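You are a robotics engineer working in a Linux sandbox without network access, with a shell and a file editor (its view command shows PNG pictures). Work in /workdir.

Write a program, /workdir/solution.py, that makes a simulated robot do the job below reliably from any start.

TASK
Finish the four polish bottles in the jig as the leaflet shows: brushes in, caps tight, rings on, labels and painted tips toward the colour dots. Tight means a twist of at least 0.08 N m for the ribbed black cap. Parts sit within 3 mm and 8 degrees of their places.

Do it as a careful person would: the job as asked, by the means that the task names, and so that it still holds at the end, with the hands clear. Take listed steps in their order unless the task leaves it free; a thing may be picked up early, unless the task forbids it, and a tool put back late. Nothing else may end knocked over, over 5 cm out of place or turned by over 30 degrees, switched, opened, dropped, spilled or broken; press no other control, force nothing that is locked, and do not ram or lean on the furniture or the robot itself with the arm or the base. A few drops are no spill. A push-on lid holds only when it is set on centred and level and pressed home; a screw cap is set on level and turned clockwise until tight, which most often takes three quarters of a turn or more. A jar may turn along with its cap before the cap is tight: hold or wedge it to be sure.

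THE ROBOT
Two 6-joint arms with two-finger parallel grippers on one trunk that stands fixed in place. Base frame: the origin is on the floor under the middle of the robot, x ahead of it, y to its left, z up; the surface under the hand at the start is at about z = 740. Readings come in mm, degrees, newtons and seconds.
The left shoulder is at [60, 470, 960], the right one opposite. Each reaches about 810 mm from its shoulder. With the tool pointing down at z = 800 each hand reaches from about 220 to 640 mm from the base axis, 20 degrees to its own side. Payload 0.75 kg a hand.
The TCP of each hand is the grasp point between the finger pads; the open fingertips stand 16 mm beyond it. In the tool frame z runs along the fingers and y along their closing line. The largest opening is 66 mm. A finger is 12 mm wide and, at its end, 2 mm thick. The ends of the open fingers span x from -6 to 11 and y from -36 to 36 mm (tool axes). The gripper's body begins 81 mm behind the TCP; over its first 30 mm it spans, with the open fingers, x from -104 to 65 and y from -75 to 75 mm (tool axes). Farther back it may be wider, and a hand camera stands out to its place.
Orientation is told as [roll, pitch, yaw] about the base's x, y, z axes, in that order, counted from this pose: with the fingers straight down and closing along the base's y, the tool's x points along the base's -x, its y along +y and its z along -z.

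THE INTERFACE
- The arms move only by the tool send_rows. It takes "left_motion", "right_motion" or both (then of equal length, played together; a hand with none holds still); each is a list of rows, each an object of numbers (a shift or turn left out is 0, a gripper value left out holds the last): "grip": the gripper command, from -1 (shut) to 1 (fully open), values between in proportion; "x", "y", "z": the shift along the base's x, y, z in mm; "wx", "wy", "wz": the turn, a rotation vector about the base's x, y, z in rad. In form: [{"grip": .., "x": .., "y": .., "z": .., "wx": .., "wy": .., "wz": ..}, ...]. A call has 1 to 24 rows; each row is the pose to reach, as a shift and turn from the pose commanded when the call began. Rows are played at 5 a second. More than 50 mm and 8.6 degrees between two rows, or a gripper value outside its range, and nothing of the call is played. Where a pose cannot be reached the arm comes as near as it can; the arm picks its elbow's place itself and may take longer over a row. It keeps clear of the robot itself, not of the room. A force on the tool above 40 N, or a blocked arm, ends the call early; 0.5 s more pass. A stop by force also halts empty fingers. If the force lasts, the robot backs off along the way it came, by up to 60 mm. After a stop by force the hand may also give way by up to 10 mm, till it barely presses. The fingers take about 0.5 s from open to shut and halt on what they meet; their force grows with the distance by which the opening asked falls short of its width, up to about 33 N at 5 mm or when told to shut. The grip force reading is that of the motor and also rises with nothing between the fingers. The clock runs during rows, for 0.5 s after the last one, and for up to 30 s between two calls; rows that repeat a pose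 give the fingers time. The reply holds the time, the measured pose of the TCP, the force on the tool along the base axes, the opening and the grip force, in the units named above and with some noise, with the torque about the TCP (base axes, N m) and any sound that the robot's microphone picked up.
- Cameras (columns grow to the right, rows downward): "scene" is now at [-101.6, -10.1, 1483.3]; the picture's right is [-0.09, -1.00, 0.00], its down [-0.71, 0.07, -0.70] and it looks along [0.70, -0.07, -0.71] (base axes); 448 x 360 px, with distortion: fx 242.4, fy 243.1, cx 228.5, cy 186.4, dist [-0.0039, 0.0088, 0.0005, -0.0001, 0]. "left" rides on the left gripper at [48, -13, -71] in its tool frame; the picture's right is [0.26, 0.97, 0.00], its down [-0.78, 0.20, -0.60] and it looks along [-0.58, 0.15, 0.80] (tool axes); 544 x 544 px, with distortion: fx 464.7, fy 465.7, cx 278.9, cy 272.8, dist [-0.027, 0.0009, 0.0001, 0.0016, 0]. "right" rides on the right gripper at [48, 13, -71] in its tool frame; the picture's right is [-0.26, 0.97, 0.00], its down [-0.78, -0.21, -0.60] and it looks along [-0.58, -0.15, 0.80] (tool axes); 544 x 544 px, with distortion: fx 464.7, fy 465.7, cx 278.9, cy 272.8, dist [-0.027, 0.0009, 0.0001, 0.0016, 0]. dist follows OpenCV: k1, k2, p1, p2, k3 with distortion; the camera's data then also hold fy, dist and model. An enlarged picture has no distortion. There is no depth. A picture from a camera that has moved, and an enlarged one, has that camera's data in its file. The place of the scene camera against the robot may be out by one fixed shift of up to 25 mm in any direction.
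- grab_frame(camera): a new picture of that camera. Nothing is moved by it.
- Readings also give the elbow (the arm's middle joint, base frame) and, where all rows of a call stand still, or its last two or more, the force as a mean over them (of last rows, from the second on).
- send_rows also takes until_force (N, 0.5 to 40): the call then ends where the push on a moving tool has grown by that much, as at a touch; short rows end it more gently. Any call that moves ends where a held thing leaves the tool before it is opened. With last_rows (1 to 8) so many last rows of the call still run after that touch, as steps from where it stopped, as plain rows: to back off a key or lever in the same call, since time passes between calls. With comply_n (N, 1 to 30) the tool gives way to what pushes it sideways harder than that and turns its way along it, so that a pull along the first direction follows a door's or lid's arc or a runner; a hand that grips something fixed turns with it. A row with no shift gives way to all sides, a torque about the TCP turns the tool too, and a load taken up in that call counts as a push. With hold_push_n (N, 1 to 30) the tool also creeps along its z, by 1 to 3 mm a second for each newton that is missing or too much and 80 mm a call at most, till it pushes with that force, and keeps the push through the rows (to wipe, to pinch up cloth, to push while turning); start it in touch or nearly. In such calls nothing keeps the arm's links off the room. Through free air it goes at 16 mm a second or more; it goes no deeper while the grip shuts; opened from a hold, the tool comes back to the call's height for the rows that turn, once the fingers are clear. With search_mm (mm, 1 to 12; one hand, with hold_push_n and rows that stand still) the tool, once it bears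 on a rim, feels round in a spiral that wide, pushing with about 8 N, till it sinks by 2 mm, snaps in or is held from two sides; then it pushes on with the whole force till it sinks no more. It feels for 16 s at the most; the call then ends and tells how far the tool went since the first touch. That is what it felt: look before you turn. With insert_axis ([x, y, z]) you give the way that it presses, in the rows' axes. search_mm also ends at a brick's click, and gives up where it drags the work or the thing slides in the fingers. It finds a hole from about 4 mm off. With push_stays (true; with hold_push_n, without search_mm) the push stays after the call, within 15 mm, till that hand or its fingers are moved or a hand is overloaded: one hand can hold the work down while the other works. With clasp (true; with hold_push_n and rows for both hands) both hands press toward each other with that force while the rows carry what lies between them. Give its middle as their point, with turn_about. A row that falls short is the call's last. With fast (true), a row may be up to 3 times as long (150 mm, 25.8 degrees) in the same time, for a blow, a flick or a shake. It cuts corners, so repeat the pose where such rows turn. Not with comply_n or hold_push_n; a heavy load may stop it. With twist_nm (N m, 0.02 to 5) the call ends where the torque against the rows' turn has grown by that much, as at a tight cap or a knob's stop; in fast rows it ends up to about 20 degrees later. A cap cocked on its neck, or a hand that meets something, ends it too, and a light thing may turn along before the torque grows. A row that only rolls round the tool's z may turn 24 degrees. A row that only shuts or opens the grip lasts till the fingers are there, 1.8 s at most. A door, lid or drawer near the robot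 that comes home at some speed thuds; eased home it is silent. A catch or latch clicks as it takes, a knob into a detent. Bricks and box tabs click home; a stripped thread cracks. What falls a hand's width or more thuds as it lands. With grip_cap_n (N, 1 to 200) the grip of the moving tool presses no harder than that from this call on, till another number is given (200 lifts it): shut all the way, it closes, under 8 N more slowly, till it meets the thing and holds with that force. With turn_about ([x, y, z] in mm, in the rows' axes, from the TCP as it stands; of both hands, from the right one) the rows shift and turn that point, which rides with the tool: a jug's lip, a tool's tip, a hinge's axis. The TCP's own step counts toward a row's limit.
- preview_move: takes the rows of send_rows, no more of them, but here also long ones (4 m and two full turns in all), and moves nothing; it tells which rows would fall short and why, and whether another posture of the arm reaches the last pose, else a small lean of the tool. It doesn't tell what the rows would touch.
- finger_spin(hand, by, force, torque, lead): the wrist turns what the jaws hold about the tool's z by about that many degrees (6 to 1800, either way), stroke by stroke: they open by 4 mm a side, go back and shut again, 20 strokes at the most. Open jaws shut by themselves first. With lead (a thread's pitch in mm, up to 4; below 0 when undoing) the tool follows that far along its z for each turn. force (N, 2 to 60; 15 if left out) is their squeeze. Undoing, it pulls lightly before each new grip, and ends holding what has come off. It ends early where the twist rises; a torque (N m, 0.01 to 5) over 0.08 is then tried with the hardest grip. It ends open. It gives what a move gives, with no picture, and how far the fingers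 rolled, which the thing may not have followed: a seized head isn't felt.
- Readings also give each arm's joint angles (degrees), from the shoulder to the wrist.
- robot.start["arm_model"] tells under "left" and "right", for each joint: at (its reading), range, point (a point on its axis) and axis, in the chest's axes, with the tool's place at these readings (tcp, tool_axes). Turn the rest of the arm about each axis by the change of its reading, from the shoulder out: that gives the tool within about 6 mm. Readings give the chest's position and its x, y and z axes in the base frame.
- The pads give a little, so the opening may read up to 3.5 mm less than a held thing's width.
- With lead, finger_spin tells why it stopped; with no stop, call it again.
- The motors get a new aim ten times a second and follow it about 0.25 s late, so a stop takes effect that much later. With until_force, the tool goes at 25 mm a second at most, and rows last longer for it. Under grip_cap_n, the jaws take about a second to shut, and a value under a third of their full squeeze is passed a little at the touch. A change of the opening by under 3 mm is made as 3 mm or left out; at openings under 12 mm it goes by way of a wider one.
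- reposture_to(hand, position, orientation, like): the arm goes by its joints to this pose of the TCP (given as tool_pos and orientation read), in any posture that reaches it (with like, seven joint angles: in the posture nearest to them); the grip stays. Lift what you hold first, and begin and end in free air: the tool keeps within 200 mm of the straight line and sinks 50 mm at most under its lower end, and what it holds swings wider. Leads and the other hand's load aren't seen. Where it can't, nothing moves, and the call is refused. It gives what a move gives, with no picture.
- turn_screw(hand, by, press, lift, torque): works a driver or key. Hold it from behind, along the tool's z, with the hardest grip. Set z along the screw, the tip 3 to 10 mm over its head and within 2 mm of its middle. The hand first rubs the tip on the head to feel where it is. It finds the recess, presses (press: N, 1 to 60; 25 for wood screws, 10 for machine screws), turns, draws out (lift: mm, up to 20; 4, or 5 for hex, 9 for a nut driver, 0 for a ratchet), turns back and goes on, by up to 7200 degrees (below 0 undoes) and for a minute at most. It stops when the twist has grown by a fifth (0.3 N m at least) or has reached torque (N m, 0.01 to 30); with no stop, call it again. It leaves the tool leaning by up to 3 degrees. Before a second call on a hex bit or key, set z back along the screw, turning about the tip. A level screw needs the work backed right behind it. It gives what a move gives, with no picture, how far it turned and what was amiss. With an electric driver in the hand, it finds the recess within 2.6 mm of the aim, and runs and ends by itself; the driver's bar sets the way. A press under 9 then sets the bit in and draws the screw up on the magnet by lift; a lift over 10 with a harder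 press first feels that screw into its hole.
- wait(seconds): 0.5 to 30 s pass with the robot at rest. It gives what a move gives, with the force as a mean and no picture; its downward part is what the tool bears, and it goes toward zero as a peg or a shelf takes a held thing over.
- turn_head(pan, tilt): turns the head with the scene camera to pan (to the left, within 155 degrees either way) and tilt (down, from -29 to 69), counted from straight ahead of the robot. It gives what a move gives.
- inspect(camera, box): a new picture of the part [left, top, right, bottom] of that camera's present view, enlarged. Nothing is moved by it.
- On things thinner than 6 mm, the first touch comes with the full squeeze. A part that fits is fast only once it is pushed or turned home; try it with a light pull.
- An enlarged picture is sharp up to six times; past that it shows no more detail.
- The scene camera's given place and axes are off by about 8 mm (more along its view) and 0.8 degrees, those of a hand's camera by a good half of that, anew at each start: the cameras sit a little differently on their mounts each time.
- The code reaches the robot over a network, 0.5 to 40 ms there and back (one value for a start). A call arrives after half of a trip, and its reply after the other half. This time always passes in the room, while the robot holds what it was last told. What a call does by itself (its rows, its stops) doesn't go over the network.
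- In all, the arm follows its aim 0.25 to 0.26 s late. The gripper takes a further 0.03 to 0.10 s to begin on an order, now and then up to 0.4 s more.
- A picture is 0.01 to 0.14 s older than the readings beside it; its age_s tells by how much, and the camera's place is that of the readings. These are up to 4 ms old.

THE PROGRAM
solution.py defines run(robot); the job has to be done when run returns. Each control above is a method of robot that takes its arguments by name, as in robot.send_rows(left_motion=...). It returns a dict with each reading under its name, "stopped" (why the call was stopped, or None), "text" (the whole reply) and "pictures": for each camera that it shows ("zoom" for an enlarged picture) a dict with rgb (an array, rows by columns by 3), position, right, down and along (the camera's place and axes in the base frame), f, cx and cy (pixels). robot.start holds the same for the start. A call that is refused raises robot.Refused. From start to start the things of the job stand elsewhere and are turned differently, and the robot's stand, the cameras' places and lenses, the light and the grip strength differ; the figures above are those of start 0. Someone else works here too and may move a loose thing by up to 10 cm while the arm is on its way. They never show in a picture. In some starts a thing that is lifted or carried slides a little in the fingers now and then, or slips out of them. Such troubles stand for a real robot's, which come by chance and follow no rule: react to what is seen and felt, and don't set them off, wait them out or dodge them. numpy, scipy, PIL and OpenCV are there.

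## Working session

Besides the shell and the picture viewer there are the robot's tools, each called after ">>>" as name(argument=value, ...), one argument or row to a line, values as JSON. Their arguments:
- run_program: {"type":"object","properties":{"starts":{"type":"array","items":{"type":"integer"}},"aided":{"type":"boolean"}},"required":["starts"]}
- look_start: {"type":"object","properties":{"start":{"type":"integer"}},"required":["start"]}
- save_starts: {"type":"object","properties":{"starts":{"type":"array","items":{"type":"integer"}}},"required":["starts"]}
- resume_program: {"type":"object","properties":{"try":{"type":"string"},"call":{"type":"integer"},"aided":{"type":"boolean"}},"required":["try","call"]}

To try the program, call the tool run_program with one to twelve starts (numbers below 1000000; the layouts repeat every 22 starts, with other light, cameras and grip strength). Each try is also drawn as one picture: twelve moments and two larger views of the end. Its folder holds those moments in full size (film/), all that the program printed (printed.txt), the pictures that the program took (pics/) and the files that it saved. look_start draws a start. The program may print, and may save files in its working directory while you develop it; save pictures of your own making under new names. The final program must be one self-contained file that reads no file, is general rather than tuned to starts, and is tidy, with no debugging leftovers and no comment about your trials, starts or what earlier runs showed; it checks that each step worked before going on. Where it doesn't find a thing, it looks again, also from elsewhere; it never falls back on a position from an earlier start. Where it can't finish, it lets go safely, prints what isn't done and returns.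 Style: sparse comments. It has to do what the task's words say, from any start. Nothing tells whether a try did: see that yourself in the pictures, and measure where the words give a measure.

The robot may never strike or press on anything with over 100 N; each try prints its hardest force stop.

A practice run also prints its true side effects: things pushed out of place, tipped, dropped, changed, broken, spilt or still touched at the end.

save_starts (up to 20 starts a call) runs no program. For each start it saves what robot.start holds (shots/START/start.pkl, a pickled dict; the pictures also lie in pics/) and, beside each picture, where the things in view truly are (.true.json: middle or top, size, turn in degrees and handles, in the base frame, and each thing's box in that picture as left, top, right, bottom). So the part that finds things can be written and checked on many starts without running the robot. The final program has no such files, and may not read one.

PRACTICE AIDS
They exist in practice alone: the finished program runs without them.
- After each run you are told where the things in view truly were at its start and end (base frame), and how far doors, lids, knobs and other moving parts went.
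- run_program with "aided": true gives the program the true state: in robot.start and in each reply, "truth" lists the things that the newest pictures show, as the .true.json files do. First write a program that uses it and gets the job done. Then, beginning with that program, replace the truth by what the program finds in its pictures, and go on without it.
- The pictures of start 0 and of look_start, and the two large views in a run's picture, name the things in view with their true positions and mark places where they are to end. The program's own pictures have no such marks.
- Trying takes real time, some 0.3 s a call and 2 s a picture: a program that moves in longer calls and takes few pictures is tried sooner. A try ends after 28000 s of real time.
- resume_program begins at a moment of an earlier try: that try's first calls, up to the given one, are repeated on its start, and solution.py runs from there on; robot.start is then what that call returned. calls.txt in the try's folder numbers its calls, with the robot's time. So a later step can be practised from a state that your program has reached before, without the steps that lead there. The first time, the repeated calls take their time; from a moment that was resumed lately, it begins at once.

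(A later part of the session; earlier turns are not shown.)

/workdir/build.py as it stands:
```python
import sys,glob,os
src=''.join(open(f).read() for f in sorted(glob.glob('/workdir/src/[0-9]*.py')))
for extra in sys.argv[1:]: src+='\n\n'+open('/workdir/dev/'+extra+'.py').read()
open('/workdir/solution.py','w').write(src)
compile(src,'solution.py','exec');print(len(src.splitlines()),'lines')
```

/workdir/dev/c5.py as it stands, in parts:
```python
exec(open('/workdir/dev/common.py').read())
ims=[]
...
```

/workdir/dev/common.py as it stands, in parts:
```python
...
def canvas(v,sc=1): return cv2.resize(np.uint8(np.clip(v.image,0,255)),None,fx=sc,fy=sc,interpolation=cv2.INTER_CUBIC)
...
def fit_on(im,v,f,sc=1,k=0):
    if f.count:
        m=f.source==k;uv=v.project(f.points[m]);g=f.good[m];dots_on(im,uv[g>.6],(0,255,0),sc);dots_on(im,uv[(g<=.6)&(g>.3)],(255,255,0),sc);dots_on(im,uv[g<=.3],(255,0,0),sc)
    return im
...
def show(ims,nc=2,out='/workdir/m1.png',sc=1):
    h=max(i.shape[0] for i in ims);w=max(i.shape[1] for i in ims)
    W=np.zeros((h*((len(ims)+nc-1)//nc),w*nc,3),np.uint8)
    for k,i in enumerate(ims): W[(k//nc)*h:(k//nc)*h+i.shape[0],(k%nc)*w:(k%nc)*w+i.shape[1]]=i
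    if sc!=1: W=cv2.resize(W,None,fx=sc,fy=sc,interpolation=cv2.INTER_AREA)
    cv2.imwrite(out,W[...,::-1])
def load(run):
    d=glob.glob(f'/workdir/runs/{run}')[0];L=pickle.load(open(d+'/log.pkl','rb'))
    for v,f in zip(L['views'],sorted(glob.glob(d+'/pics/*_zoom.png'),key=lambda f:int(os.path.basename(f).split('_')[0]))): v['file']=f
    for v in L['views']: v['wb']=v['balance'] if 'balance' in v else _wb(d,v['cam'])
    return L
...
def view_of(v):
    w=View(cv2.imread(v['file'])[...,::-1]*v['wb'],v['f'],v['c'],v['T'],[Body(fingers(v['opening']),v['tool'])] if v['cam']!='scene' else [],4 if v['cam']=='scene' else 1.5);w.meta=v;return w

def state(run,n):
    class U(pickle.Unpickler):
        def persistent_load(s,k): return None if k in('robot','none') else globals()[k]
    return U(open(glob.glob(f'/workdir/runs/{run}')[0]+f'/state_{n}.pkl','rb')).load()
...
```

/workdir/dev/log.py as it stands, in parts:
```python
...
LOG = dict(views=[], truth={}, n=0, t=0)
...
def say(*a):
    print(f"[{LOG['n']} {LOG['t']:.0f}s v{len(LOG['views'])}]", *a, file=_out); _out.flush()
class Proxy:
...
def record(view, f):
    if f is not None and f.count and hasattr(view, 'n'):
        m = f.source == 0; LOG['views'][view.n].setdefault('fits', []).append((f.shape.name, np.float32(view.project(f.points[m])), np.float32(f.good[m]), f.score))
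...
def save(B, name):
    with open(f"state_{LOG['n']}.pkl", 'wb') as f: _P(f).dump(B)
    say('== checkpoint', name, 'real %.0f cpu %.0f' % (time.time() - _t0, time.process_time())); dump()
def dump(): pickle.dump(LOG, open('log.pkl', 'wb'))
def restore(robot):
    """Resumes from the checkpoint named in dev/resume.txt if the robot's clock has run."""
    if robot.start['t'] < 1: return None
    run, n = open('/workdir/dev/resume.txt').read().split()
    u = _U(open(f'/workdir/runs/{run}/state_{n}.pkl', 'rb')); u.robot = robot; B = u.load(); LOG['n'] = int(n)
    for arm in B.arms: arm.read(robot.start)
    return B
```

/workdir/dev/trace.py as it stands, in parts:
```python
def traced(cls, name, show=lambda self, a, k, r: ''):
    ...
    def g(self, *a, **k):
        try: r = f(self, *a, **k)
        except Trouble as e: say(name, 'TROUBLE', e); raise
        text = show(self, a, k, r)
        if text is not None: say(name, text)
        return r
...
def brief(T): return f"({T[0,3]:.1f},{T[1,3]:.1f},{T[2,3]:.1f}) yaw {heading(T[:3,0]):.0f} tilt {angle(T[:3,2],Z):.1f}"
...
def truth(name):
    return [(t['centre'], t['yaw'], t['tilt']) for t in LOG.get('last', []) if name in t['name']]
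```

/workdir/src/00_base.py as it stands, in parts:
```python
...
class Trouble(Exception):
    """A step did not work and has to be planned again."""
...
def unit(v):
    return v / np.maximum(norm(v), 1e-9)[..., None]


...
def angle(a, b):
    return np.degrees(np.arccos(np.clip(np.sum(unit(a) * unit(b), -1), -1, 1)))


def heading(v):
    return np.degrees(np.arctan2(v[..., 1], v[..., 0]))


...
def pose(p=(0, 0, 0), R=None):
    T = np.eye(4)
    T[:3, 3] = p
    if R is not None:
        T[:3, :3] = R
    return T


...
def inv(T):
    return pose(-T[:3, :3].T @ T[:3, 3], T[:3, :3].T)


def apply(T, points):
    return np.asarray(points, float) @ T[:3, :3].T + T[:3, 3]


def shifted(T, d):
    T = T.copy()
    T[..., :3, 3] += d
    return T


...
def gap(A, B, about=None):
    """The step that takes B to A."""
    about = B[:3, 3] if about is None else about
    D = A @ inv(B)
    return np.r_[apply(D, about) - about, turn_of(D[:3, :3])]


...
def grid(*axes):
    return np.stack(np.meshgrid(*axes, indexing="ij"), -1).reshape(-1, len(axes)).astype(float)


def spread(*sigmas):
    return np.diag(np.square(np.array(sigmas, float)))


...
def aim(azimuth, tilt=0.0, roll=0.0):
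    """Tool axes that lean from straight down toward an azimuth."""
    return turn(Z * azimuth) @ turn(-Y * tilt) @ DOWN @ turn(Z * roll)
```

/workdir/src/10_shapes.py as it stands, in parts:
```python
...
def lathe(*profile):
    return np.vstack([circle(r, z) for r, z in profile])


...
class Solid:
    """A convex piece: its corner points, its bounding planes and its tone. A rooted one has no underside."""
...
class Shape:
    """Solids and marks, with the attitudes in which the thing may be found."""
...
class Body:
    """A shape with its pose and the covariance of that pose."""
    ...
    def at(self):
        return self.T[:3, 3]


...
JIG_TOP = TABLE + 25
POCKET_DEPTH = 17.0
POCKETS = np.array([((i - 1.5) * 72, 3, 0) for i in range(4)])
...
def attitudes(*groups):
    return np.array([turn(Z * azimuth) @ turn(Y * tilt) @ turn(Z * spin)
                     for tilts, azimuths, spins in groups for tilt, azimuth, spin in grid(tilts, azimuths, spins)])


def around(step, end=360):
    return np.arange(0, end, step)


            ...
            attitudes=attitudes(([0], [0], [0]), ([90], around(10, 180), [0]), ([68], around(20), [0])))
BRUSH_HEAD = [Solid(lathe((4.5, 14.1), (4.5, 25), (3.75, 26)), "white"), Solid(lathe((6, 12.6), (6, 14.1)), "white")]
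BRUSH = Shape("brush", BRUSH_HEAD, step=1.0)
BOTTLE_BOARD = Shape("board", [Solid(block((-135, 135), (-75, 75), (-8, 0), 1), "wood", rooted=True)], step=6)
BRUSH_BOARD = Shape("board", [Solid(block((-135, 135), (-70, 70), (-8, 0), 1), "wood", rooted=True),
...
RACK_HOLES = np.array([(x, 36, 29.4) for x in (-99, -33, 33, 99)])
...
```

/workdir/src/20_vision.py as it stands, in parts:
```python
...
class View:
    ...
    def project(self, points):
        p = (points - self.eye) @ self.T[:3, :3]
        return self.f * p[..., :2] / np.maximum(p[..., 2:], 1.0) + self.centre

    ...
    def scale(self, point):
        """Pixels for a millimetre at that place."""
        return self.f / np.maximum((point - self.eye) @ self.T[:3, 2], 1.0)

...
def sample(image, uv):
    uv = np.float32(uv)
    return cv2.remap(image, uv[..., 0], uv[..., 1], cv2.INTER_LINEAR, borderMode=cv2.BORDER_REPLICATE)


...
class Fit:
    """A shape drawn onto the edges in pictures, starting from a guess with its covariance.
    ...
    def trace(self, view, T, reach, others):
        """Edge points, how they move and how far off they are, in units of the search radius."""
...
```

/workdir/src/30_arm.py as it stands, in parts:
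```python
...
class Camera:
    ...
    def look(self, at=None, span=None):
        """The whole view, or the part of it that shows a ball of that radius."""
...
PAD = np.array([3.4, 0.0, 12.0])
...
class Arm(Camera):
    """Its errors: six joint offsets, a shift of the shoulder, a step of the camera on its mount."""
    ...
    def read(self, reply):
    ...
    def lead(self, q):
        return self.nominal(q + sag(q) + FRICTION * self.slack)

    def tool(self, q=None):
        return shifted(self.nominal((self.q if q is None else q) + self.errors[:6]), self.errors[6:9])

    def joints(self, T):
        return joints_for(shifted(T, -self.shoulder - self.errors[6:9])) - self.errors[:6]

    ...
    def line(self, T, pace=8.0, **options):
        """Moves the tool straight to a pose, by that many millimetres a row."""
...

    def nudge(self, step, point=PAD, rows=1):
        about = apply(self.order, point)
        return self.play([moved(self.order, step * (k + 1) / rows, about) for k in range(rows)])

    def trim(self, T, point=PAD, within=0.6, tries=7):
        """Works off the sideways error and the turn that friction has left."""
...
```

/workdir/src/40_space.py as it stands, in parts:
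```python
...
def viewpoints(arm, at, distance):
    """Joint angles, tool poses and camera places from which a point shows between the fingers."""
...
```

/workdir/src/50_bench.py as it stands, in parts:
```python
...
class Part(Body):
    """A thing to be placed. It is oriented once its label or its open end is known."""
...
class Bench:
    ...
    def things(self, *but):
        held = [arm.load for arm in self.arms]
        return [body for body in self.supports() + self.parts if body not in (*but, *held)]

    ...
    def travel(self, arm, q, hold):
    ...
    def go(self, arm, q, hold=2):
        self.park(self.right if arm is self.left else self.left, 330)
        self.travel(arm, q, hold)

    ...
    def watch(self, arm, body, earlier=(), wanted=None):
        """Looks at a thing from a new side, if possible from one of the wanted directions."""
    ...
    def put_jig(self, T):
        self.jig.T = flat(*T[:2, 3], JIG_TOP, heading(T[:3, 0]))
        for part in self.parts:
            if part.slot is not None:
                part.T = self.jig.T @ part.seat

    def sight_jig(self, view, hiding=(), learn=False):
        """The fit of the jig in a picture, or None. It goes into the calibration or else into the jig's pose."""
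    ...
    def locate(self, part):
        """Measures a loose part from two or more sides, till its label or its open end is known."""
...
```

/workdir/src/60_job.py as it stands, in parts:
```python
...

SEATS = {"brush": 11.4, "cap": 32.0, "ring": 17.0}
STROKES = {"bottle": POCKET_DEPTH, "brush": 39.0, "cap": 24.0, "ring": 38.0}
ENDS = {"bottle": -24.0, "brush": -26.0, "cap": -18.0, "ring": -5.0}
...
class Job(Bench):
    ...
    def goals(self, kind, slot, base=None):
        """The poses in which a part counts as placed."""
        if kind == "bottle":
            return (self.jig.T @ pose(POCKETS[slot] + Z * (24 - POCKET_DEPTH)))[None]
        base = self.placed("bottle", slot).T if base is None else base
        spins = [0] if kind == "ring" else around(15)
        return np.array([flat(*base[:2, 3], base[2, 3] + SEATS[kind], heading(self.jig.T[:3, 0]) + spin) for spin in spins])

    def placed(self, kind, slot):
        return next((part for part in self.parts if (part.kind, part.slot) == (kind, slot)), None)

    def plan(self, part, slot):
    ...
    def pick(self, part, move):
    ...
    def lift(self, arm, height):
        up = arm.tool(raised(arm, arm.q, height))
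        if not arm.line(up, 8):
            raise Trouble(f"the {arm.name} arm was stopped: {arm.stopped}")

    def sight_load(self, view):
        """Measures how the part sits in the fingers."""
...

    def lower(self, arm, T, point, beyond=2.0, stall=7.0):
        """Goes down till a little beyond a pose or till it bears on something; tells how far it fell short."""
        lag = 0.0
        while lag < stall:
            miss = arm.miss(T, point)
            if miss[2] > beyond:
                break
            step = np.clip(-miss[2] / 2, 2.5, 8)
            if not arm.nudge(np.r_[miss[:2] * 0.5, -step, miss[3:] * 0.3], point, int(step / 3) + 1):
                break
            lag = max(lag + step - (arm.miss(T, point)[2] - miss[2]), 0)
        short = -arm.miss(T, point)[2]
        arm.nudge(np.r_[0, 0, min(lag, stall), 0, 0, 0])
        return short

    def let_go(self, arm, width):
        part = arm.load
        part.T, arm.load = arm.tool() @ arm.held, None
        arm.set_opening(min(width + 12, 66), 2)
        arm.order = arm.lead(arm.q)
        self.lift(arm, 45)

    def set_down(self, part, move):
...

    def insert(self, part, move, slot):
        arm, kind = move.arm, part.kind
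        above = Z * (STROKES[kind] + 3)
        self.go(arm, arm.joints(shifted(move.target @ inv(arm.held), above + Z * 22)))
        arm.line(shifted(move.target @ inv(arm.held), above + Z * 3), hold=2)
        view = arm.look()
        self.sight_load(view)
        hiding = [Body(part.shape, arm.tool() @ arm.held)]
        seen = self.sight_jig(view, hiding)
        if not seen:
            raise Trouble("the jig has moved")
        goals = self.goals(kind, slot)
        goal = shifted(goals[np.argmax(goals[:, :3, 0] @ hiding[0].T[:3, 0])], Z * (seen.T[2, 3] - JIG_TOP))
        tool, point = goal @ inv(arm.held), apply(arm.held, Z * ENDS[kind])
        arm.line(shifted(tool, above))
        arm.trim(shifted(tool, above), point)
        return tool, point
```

View /workdir/m2.png

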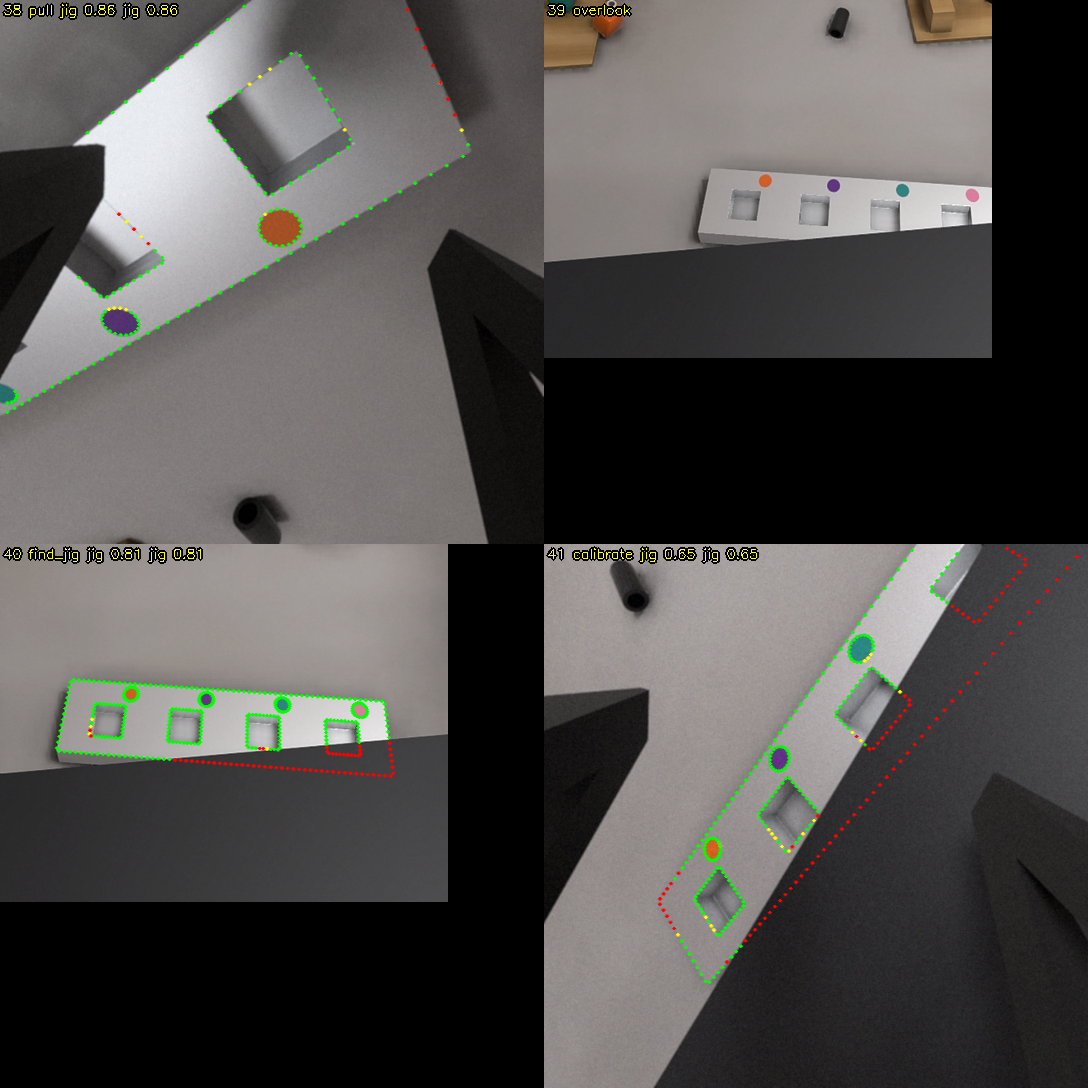

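```bash
cd /workdir && python3 - <<'E'
import re
p='src/60_job.py';s=open(p).read()
old=s[s.index('    def lower(self'):s.index('    def let_go')]
new='''    def lower(self, arm, T, point, beyond=2.0, press=6.0):
        """Goes down till a little beyond a pose or till it bears on something; tells how far it fell short."""
        for count in range(24):
            miss, push = arm.miss(T, point), arm.push()
            if miss[2] > beyond or push > press:
                break
            step = min(np.clip(-miss[2] / 2, 2.5, 4 + 2 * count), press + 2 - push) + max(-push, 0) / 2
            if not arm.nudge(np.r_[miss[:2] * 0.5 * (push < 3), -step, miss[3:] * 0.3], point, int(step / 3) + 1):
                break
        return -arm.miss(T, point)[2]

'''
s=s.replace(old,new)
s=s.replace('''        part.T, arm.load = arm.tool() @ arm.held, None
''','''        part.T, arm.load = arm.tool() @ arm.held, None
        arm.order_up = None
        arm.nudge(np.r_[0, 0, max(arm.push(), 0) + 3, 0, 0, 0])
''').replace("        arm.order_up = None\n","").replace('''        arm.order = arm.lead(arm.q)
        self.lift(arm, 45)''','''        self.lift(arm, 45)''')
open(p,'w').write(s)
p='src/30_arm.py';s=open(p).read()
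s=s.replace('''    def nudge(self''','''    def push(self):
        """By how many millimetres the command lies lower than the last free move has needed."""
        return self.lead(self.q)[2, 3] - self.order[2, 3]

    def nudge(self''')
open(p,'w').write(s)
p='src/10_shapes.py';s=open(p).read()
s=s.replace('POCKET_DEPTH = 17.0','POCKET_DEPTH = 16.0')
open(p,'w').write(s)
E
cat > dev/t2.py <<'E'
def run(robot):
    robot=Proxy(robot);B=restore(robot)
    try:
        for p in B.parts: p.views=[]
        for p in B.parts:
            if p.slot is not None: p.seat=pose(POCKETS[p.slot]+Z*8)
        B.put_jig(B.jig.T)
        for h in RACK_HOLES: B.parts.append(Part(BRUSH,B.boards[1].T@pose(h)))
        part=B.parts[-3]
        v=B.watch(B.right,part)
        f=Fit([v],BRUSH,part.T,spread(5,5,3,2,2,1),B.things(part),5);say(f.score,f.count,gap(f.T,part.T),truth('brush'))
        part.T=f.T;part.views=[v];part.located=True
        move=B.plan(part,1);B.pick(part,move);arm=move.arm
        v=arm.look();B.sight_load(v);arm.look(apply(arm.tool()@arm.held,Z*0),40)
        B.travel(arm,arm.joints(pose((330,-150,900),aim(30))),2);arm.look();part.T=arm.tool()@arm.held
        L=B.left
        for az,d in ((-60,130),):
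            q,poses,eyes=viewpoints(L,part.at,200);i=np.argmin(eyes[:,2]-eyes[:,1]*.3);B.travel(L,q[i],2);L.look(part.at,40);say(brief(part.T),truth('brush'))
        B.head.look(part.at,50)
        save(B,'brush')
    except Exception: traceback.print_exc()
    dump()
E
echo "018_start1 306" > dev/resume.txt; python3 build.py log trace t2
```

```text
1927 lines
```

>>> resume_program(
  try="018_start1",
  call=306,
  aided=true,
)

```text
start 1: the program ran to its end; ended at 561 s after 17 calls; force stops 0; side effects: pb brush1 is still touched; picture: runs/019_start1/film.png
truly, at the start (base frame, mm): capping jig middle [538.0, 131.0, 752.0], turned 13.0 degrees; square pink bottle middle [609.0, 272.0, 772.0], turned -90.0 degrees; pink swatch ring middle [542.0, 348.0, 753.0], turned -90.0 degrees; square teal bottle middle [477.0, 272.0, 772.0], turned -90.0 degrees; bottle brush middle [543.0, -209.0, 778.0], turned -90.0 degrees; teal swatch ring middle [686.0, 369.0, 753.0], turned 0.0 degrees; square purple bottle middle [669.0, 243.0, 772.0], turned -24.0 degrees; bottle brush middle [609.0, -209.0, 778.0], turned -90.0 degrees; purple swatch ring middle [476.0, 348.0, 753.0], turned -90.0 degrees; square orange bottle middle [543.0, 272.0, 772.0], turned -90.0 degrees; bottle brush middle [675.0, -209.0, 778.0], turned -90.0 degrees; orange swatch ring middle [608.0, 348.0, 753.0], turned -90.0 degrees; ribbed black cap middle [496.0, -156.0, 754.0], turned 46.0 degrees; ribbed black cap middle [427.0, -161.0, 750.0], turned 153.0 degrees; ribbed black cap middle [459.0, -339.0, 750.0], turned -56.0 degrees; ribbed black cap middle [498.0, -295.0, 758.0], turned 150.0 degrees
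truly, at the end (base frame, mm): capping jig middle [369.0, -41.0, 752.0], turned 52.0 degrees; square pink bottle middle [299.0, -123.0, 773.0], turned 52.0 degrees; bottle brush middle [477.0, -210.0, 778.0], turned -90.0 degrees; pink swatch ring middle [542.0, 348.0, 753.0], turned -90.0 degrees; square teal bottle middle [345.0, -67.0, 773.0], turned 52.0 degrees; bottle brush middle [335.0, -149.0, 872.0], turned -89.0 degrees; teal swatch ring middle [686.0, 369.0, 753.0], turned 0.0 degrees; square purple bottle middle [388.0, -10.0, 773.0], turned 52.0 degrees; purple swatch ring middle [476.0, 348.0, 753.0], turned -90.0 degrees; square orange bottle middle [433.0, 46.0, 773.0], turned 53.0 degrees; orange swatch ring middle [608.0, 348.0, 753.0], turned -90.0 degrees; ribbed black cap middle [427.0, -161.0, 750.0], turned 153.0 degrees; ribbed black cap middle [459.0, -339.0, 750.0], turned -56.0 degrees; ribbed black cap middle [498.0, -296.0, 758.0], turned 150.0 degrees; brush board middle [576.0, -246.0, 765.0], turned -90.0 degrees; black powder jar middle [446.0, -490.0, 761.0], turned -90.0 degrees
```

```bash
cd /workdir && ./lg; cat runs/019_start1/printed.txt | tail -5; ./vw 019_start1 0-6 3 0.8
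```

```text
## 019_start1
[308 542s v1] 0.06232010139806273 45 [-1.81 -1.6 -1.04 -0.27 -0.1 -0.01] [([477.0, -209.0, 778.0], -90.0, 0), ([543.0, -209.0, 778.0], -90.0, 0), ([609.0, -209.0, 778.0], -90.0, 0), ([675.0, -209.0, 778.0], -90.0, 0)]
[308 542s v1] plan whi-brush right final True cost 0.1 w 9.0 open 25 tilt 0/0 camup 0.0/0.0 to (338.1,-68.1,784.4) yaw 22 tilt 0.0
[316 554s v2] pick whi-brush (536.5,-211.5,776.1) yaw -0 tilt 0.7 opening 7.6 held [-0.44 0. -1.02]
[317 554s v3] sight_load 0.75 n17 [ 0.11 0.01 0.12 0.67 3.97 -0.03] sd [0.44 0.36 1.76 1.66 3.32 1.49]
[322 561s v6] (328.3,-149.0,870.4) yaw 0 tilt 3.5 [([335.0, -149.0, 872.0], -89.0, 0), ([609.0, -210.0, 778.0], -90.0, 0), ([675.0, -209.0, 778.0], -90.0, 0)]
[323 561s v7] == checkpoint brush real 206 cpu 1
```

View /workdir/m1.png

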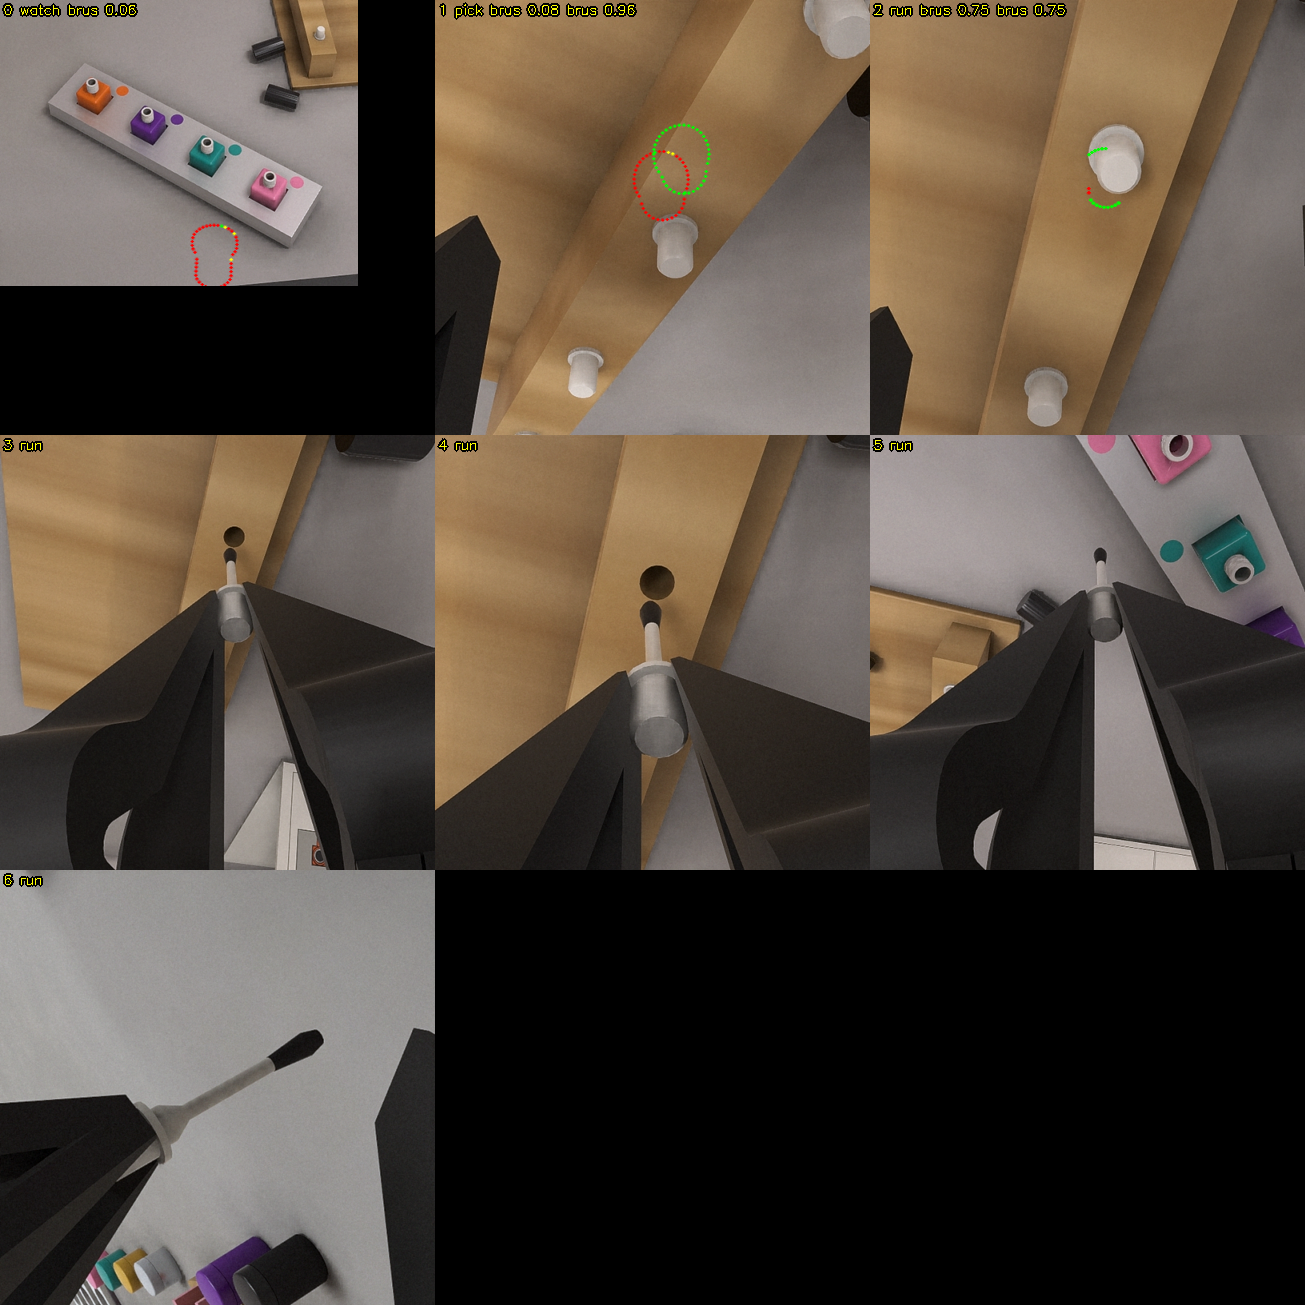

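```bash
cd /workdir && ls runs/019_start1/pics | head -50 | tr '\n' ' '; cat runs/019_start1/calls.txt | tail -20 | tr '\n' ';'
```

```text
350_zoom.json 350_zoom.png 352_zoom.json 352_zoom.png 354_zoom.json 354_zoom.png 361_zoom.json 361_zoom.png 362_zoom.json 362_zoom.png 364_zoom.json 364_zoom.png 366_zoom.json 366_zoom.png 367_zoom.json 367_zoom.png 304 533.9 s send_rows;305 538.3 s send_rows;306 538.3 s inspect;307 542.1 s send_rows;308 542.1 s inspect;309 544.9 s send_rows;310 544.9 s inspect;311 546.1 s send_rows;312 547.6 s send_rows;313 549.4 s send_rows;314 550.1 s send_rows;315 551.6 s send_rows;316 553.9 s send_rows;317 553.9 s inspect;318 554.0 s inspect;319 556.7 s send_rows;320 556.7 s inspect;321 561.1 s send_rows;322 561.1 s inspect;323 561.1 s inspect;
```

```bash
cd /workdir && python3 - <<'E'
p='dev/common.py';s=open(p).read()
s=s.replace("""    for v,f in zip(L['views'],sorted(glob.glob(d+'/pics/*_zoom.png'),key=lambda f:int(os.path.basename(f).split('_')[0]))): v['file']=f
""","""    fs=sorted(glob.glob(d+'/pics/*_zoom.png'),key=lambda f:int(os.path.basename(f).split('_')[0]))
    for v,f in zip(L['views'],fs[len(fs)-len(L['views'])==1:]): v['file']=f
""")
open(p,'w').write(s)
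E
cat > dev/d1.py <<'E'
exec(open('/workdir/dev/common.py').read())
L=load('019_start1');B=state('019_start1',323)
w=view_of(L['views'][5]);w.screens=[]
T=B.right.tool()@B.right.held
print(w.eye,T[:3,3],w.scale(T[:3,3]),angle(w.eye-T[:3,3],T[:3,2]))
S=Shape('b',[Solid(lathe((6,12.6),(6,14.1)),'white'),Solid(lathe((3.7,12.6),(3.7,9.5),(1.6,6)),'white'),Solid(lathe((1.6,6),(1.6,-15)),'white'),Solid(lathe((1.7,-15),(2.4,-22),(1.5,-26)),'black')],step=1)
f=Fit([w],S,T,spread(6,6,6,3,3,3),(),8);print(f.score,gap(f.T,T))
# rectified side view
side=unit(np.cross(f.T[:3,2],w.eye-f.T[:3,3]));g=grid(np.arange(-8,8,.04),np.arange(20,-28,-.04))
P=f.T[:3,3]+g[:,:1]*side+g[:,1:]*f.T[:3,2];im=np.uint8(np.clip(sample(w.image,w.project(P).reshape(400,1200,2))*1.3,0,255)).copy()
for z in range(-28,21,2): x=int((20-z)*25);cv2.line(im,(x,0),(x,12),(255,0,0));cv2.putText(im,str(z),(x-8,25),0,.4,(255,0,0))
for r in range(-6,7,1): cv2.line(im,(0,200+r*25),(1200,200+r*25),(0,0,255)) if r%2==0 else 0
show([im,fit_on(canvas(w),w,f)],1)
E
python3 dev/d1.py
```

```text
[323.42  38.72 940.17] [ 328.25 -149.01  870.41] 6.767341817339447 67.37946022330271
0.636508316832148 [ 0.95 -4.42  0.79  2.54 -2.71 -0.52]
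```

View /workdir/m1.png

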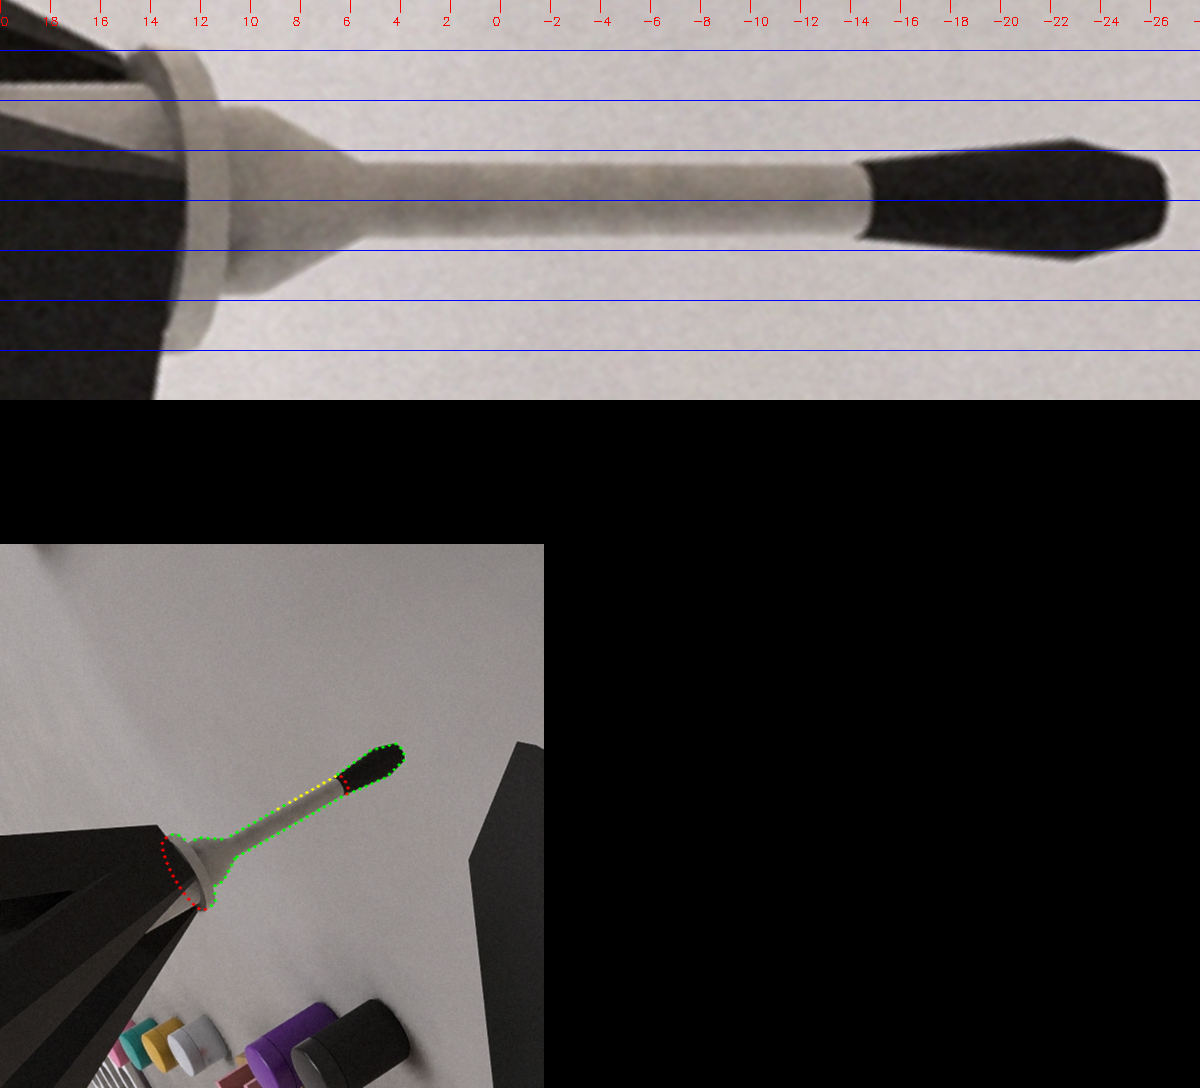

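```bash
cd /workdir && python3 - <<'E'
p='src/10_shapes.py';s=open(p).read()
old=s[s.index('BRUSH_HEAD = '):s.index('BOTTLE_BOARD = ')]
new='''BRUSH = Shape("brush", [Solid(lathe((4.5, 14.1), (4.5, 25), (3.75, 26)), "white"),
                        Solid(lathe((6, 12.6), (6, 14.1)), "white"),
                        Solid(lathe((3.7, 12.6), (3.7, 9.6), (1.5, 5.6)), "white"),
                        Solid(lathe((1.5, 5.6), (1.5, -14.4)), "white"),
                        Solid(lathe((1.5, -14.4), (2.4, -22.7), (1.5, -26)), "black")],
              step=1.0, attitudes=attitudes(([85], around(8), [0])))
'''
s=s.replace(old,new);open(p,'w').write(s)
p='src/60_job.py';s=open(p).read()
old=s[s.index('    def insert(self'):]
new='''    def sight_stack(self, view, slot, hiding=()):
        """The pose that a picture gives to the place of a slot's bottle, or None."""
        seen = self.sight_jig(view, hiding)
        if not seen:
            return None
        base = self.placed("bottle", slot)
        if not base:
            return seen.T @ pose(POCKETS[slot] + Z * (24 - POCKET_DEPTH))
        others = self.things(base) + list(hiding)
        fit = Fit([view], base.shape, seen.T @ base.seat, spread(1, 1, 0.3, 0.3, 0.3, 2.5), others, 2.5)
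        return fit.T if fit.score > 0.5 else seen.T @ base.seat

    def insert(self, part, move, slot):
        """Brings the part over its place, aims with the hand's camera and lowers it."""
        arm, kind = move.arm, part.kind
        above, target = Z * (STROKES[kind] + 3), move.target
        self.go(arm, arm.joints(shifted(target @ inv(arm.held), above + Z * 22)))
        for _ in range(3):
            arm.line(shifted(target @ inv(arm.held), above + Z * 3), hold=2)
            view = arm.look()
            self.sight_load(view)
            load = Body(part.shape, arm.tool() @ arm.held)
            base = self.sight_stack(view, slot, [load])
            if base is None:
                raise Trouble("the jig has moved")
            goals = self.goals(kind, slot, base)
            target = goals[np.argmax(goals[:, :3, 0] @ load.T[:3, 0])]
            tool, point = target @ inv(arm.held), apply(arm.held, Z * ENDS[kind])
            arm.line(shifted(tool, above))
            arm.trim(shifted(tool, above), point)
            if self.lower(arm, tool, point) < SHORTFALLS[kind]:
                self.let_go(arm, move.width)
                part.slot, part.seat = slot, inv(self.jig.T) @ shifted(target, Z * (self.goals(kind, slot)[0, 2, 3] - target[2, 3]))
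                self.put_jig(self.jig.T)
                return
            arm.line(shifted(target @ inv(arm.held), above + Z * 15))
        raise Trouble(f"the {kind} does not go in")
'''
s=s.replace(old,new)
s=s.replace('''        if kind == "bottle":
            return (self.jig.T @ pose(POCKETS[slot] + Z * (24 - POCKET_DEPTH)))[None]
        base = self.placed("bottle", slot).T if base is None else base
        spins = [0] if kind == "ring" else around(15)
''','''        if base is None:
            base = self.jig.T @ pose(POCKETS[slot] + Z * (24 - POCKET_DEPTH))
        spins = around(15) if kind in ("brush", "cap") else [0]
''')
s=s.replace('SEATS = {"brush"','SHORTFALLS = {"bottle": 4.0, "brush": 4.0, "cap": 12.0, "ring": 5.0}\nSEATS = {"bottle": 0.0, "brush"')
open(p,'w').write(s)
p='dev/trace.py';s=open(p).read()
s+='''traced(Job, 'sight_stack', lambda s, a, k, r: 'FAILED' if r is None else f'off jig {(inv(s.jig.T)@r)[:3,3]-POCKETS[a[1]]} yaw {heading((inv(s.jig.T)@r)[:3,0]):.1f}')
_nudge = Arm.nudge
def nudge(self, step, point=PAD, rows=1):
    T = self.tool(); r = _nudge(self, step, point, rows)
    if LOG.get('fine'): say('   ', sys._getframe(1).f_code.co_name, 'step', step[:3], 'went', gap(self.tool(), T, apply(T, point))[:3], 'push %.1f' % self.push(), 'F', self.reply[self.name + '_contact_force'])
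    return r
Arm.nudge = nudge
'''
open(p,'w').write(s)
E
cat > dev/t2.py <<'E'
def run(robot):
    robot=Proxy(robot);B=restore(robot);LOG['fine']=1
    try:
        for p in B.parts: p.views=[]
        for p in B.parts:
            if p.slot is not None: p.seat=pose(POCKETS[p.slot]+Z*8)
        B.put_jig(B.jig.T)
        for h in RACK_HOLES: B.parts.append(Part(BRUSH,B.boards[1].T@pose(h)))
        for slot,part in enumerate(B.parts[-4:]):
            v=B.watch(B.right,part)
            f=max((Fit([v],BRUSH,part.T,spread(5,5,3,2,2,1),B.things(part),4,shifted(part.T,d)) for d in grid((-6,0,6),(-6,0,6),(0,))),key=lambda f:f.score);say(f.score,f.count,gap(f.T,part.T));record(v,f)
            part.T=f.T;part.views=[v];part.located=True
            move=B.plan(part,slot);B.pick(part,move)
            B.insert(part,move,slot);move.arm.look();say(truth('brush'))
        save(B,'brushes')
        part=min((p for p in B.parts if p.kind=='cap'),key=lambda p:p.at[0]);slot=0
        for k in range(4):
            if not part.located: B.locate(part)
            move=B.plan(part,slot);B.pick(part,move)
            if move.final: break
            B.set_down(part,move)
        B.insert(part,move,slot);move.arm.look();say(truth('cap'))
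        save(B,'cap')
    except Exception: traceback.print_exc()
    dump()
E
python3 build.py log trace t2
```

```text
1961 lines
```

>>> resume_program(
  try="018_start1",
  call=306,
  aided=true,
)

```text
start 1: the program ran to its end; ended at 760 s after 173 calls; force stops 0; side effects: pb cap1 is still touched; picture: runs/020_start1/film.png
truly, at the start (base frame, mm): capping jig middle [538.0, 131.0, 752.0], turned 13.0 degrees; square pink bottle middle [609.0, 272.0, 772.0], turned -90.0 degrees; pink swatch ring middle [542.0, 348.0, 753.0], turned -90.0 degrees; square teal bottle middle [477.0, 272.0, 772.0], turned -90.0 degrees; bottle brush middle [543.0, -209.0, 778.0], turned -90.0 degrees; teal swatch ring middle [686.0, 369.0, 753.0], turned 0.0 degrees; square purple bottle middle [669.0, 243.0, 772.0], turned -24.0 degrees; bottle brush middle [609.0, -209.0, 778.0], turned -90.0 degrees; purple swatch ring middle [476.0, 348.0, 753.0], turned -90.0 degrees; square orange bottle middle [543.0, 272.0, 772.0], turned -90.0 degrees; bottle brush middle [675.0, -209.0, 778.0], turned -90.0 degrees; orange swatch ring middle [608.0, 348.0, 753.0], turned -90.0 degrees; ribbed black cap middle [496.0, -156.0, 754.0], turned 46.0 degrees; ribbed black cap middle [427.0, -161.0, 750.0], turned 153.0 degrees; ribbed black cap middle [459.0, -339.0, 750.0], turned -56.0 degrees; ribbed black cap middle [498.0, -295.0, 758.0], turned 150.0 degrees
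truly, at the end (base frame, mm): capping jig middle [369.0, -41.0, 752.0], turned 52.0 degrees; square pink bottle middle [299.0, -125.0, 773.0], turned 52.0 degrees; pink swatch ring middle [542.0, 348.0, 753.0], turned -90.0 degrees; square teal bottle middle [344.0, -68.0, 773.0], turned 52.0 degrees; teal swatch ring middle [686.0, 369.0, 753.0], turned 0.0 degrees; square purple bottle middle [388.0, -11.0, 773.0], turned 52.0 degrees; purple swatch ring middle [476.0, 348.0, 753.0], turned -90.0 degrees; square orange bottle middle [433.0, 46.0, 773.0], turned 52.0 degrees; orange swatch ring middle [608.0, 348.0, 753.0], turned -90.0 degrees; ribbed black cap middle [302.0, -121.0, 835.0], turned 66.0 degrees; ribbed black cap middle [459.0, -339.0, 750.0], turned -56.0 degrees; ribbed black cap middle [494.0, -299.0, 758.0], turned 150.0 degrees; brush board middle [573.0, -248.0, 765.0], turned -89.0 degrees; bottle board middle [576.0, 310.0, 744.0], turned -90.0 degrees; black powder jar middle [446.0, -490.0, 761.0], turned -90.0 degrees; yellow powder jar middle [511.0, -490.0, 761.0], turned -90.0 degrees
Traceback (most recent call last):
  File "solution.py", line 1958, in run
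    B.insert(part,move,slot);move.arm.look();say(truth('cap'))
    ~~~~~~~~^^^^^^^^^^^^^^^^
  File "solution.py", line 1825, in insert
    raise Trouble("the jig has moved")
<run_path>.Trouble: the jig has moved
```

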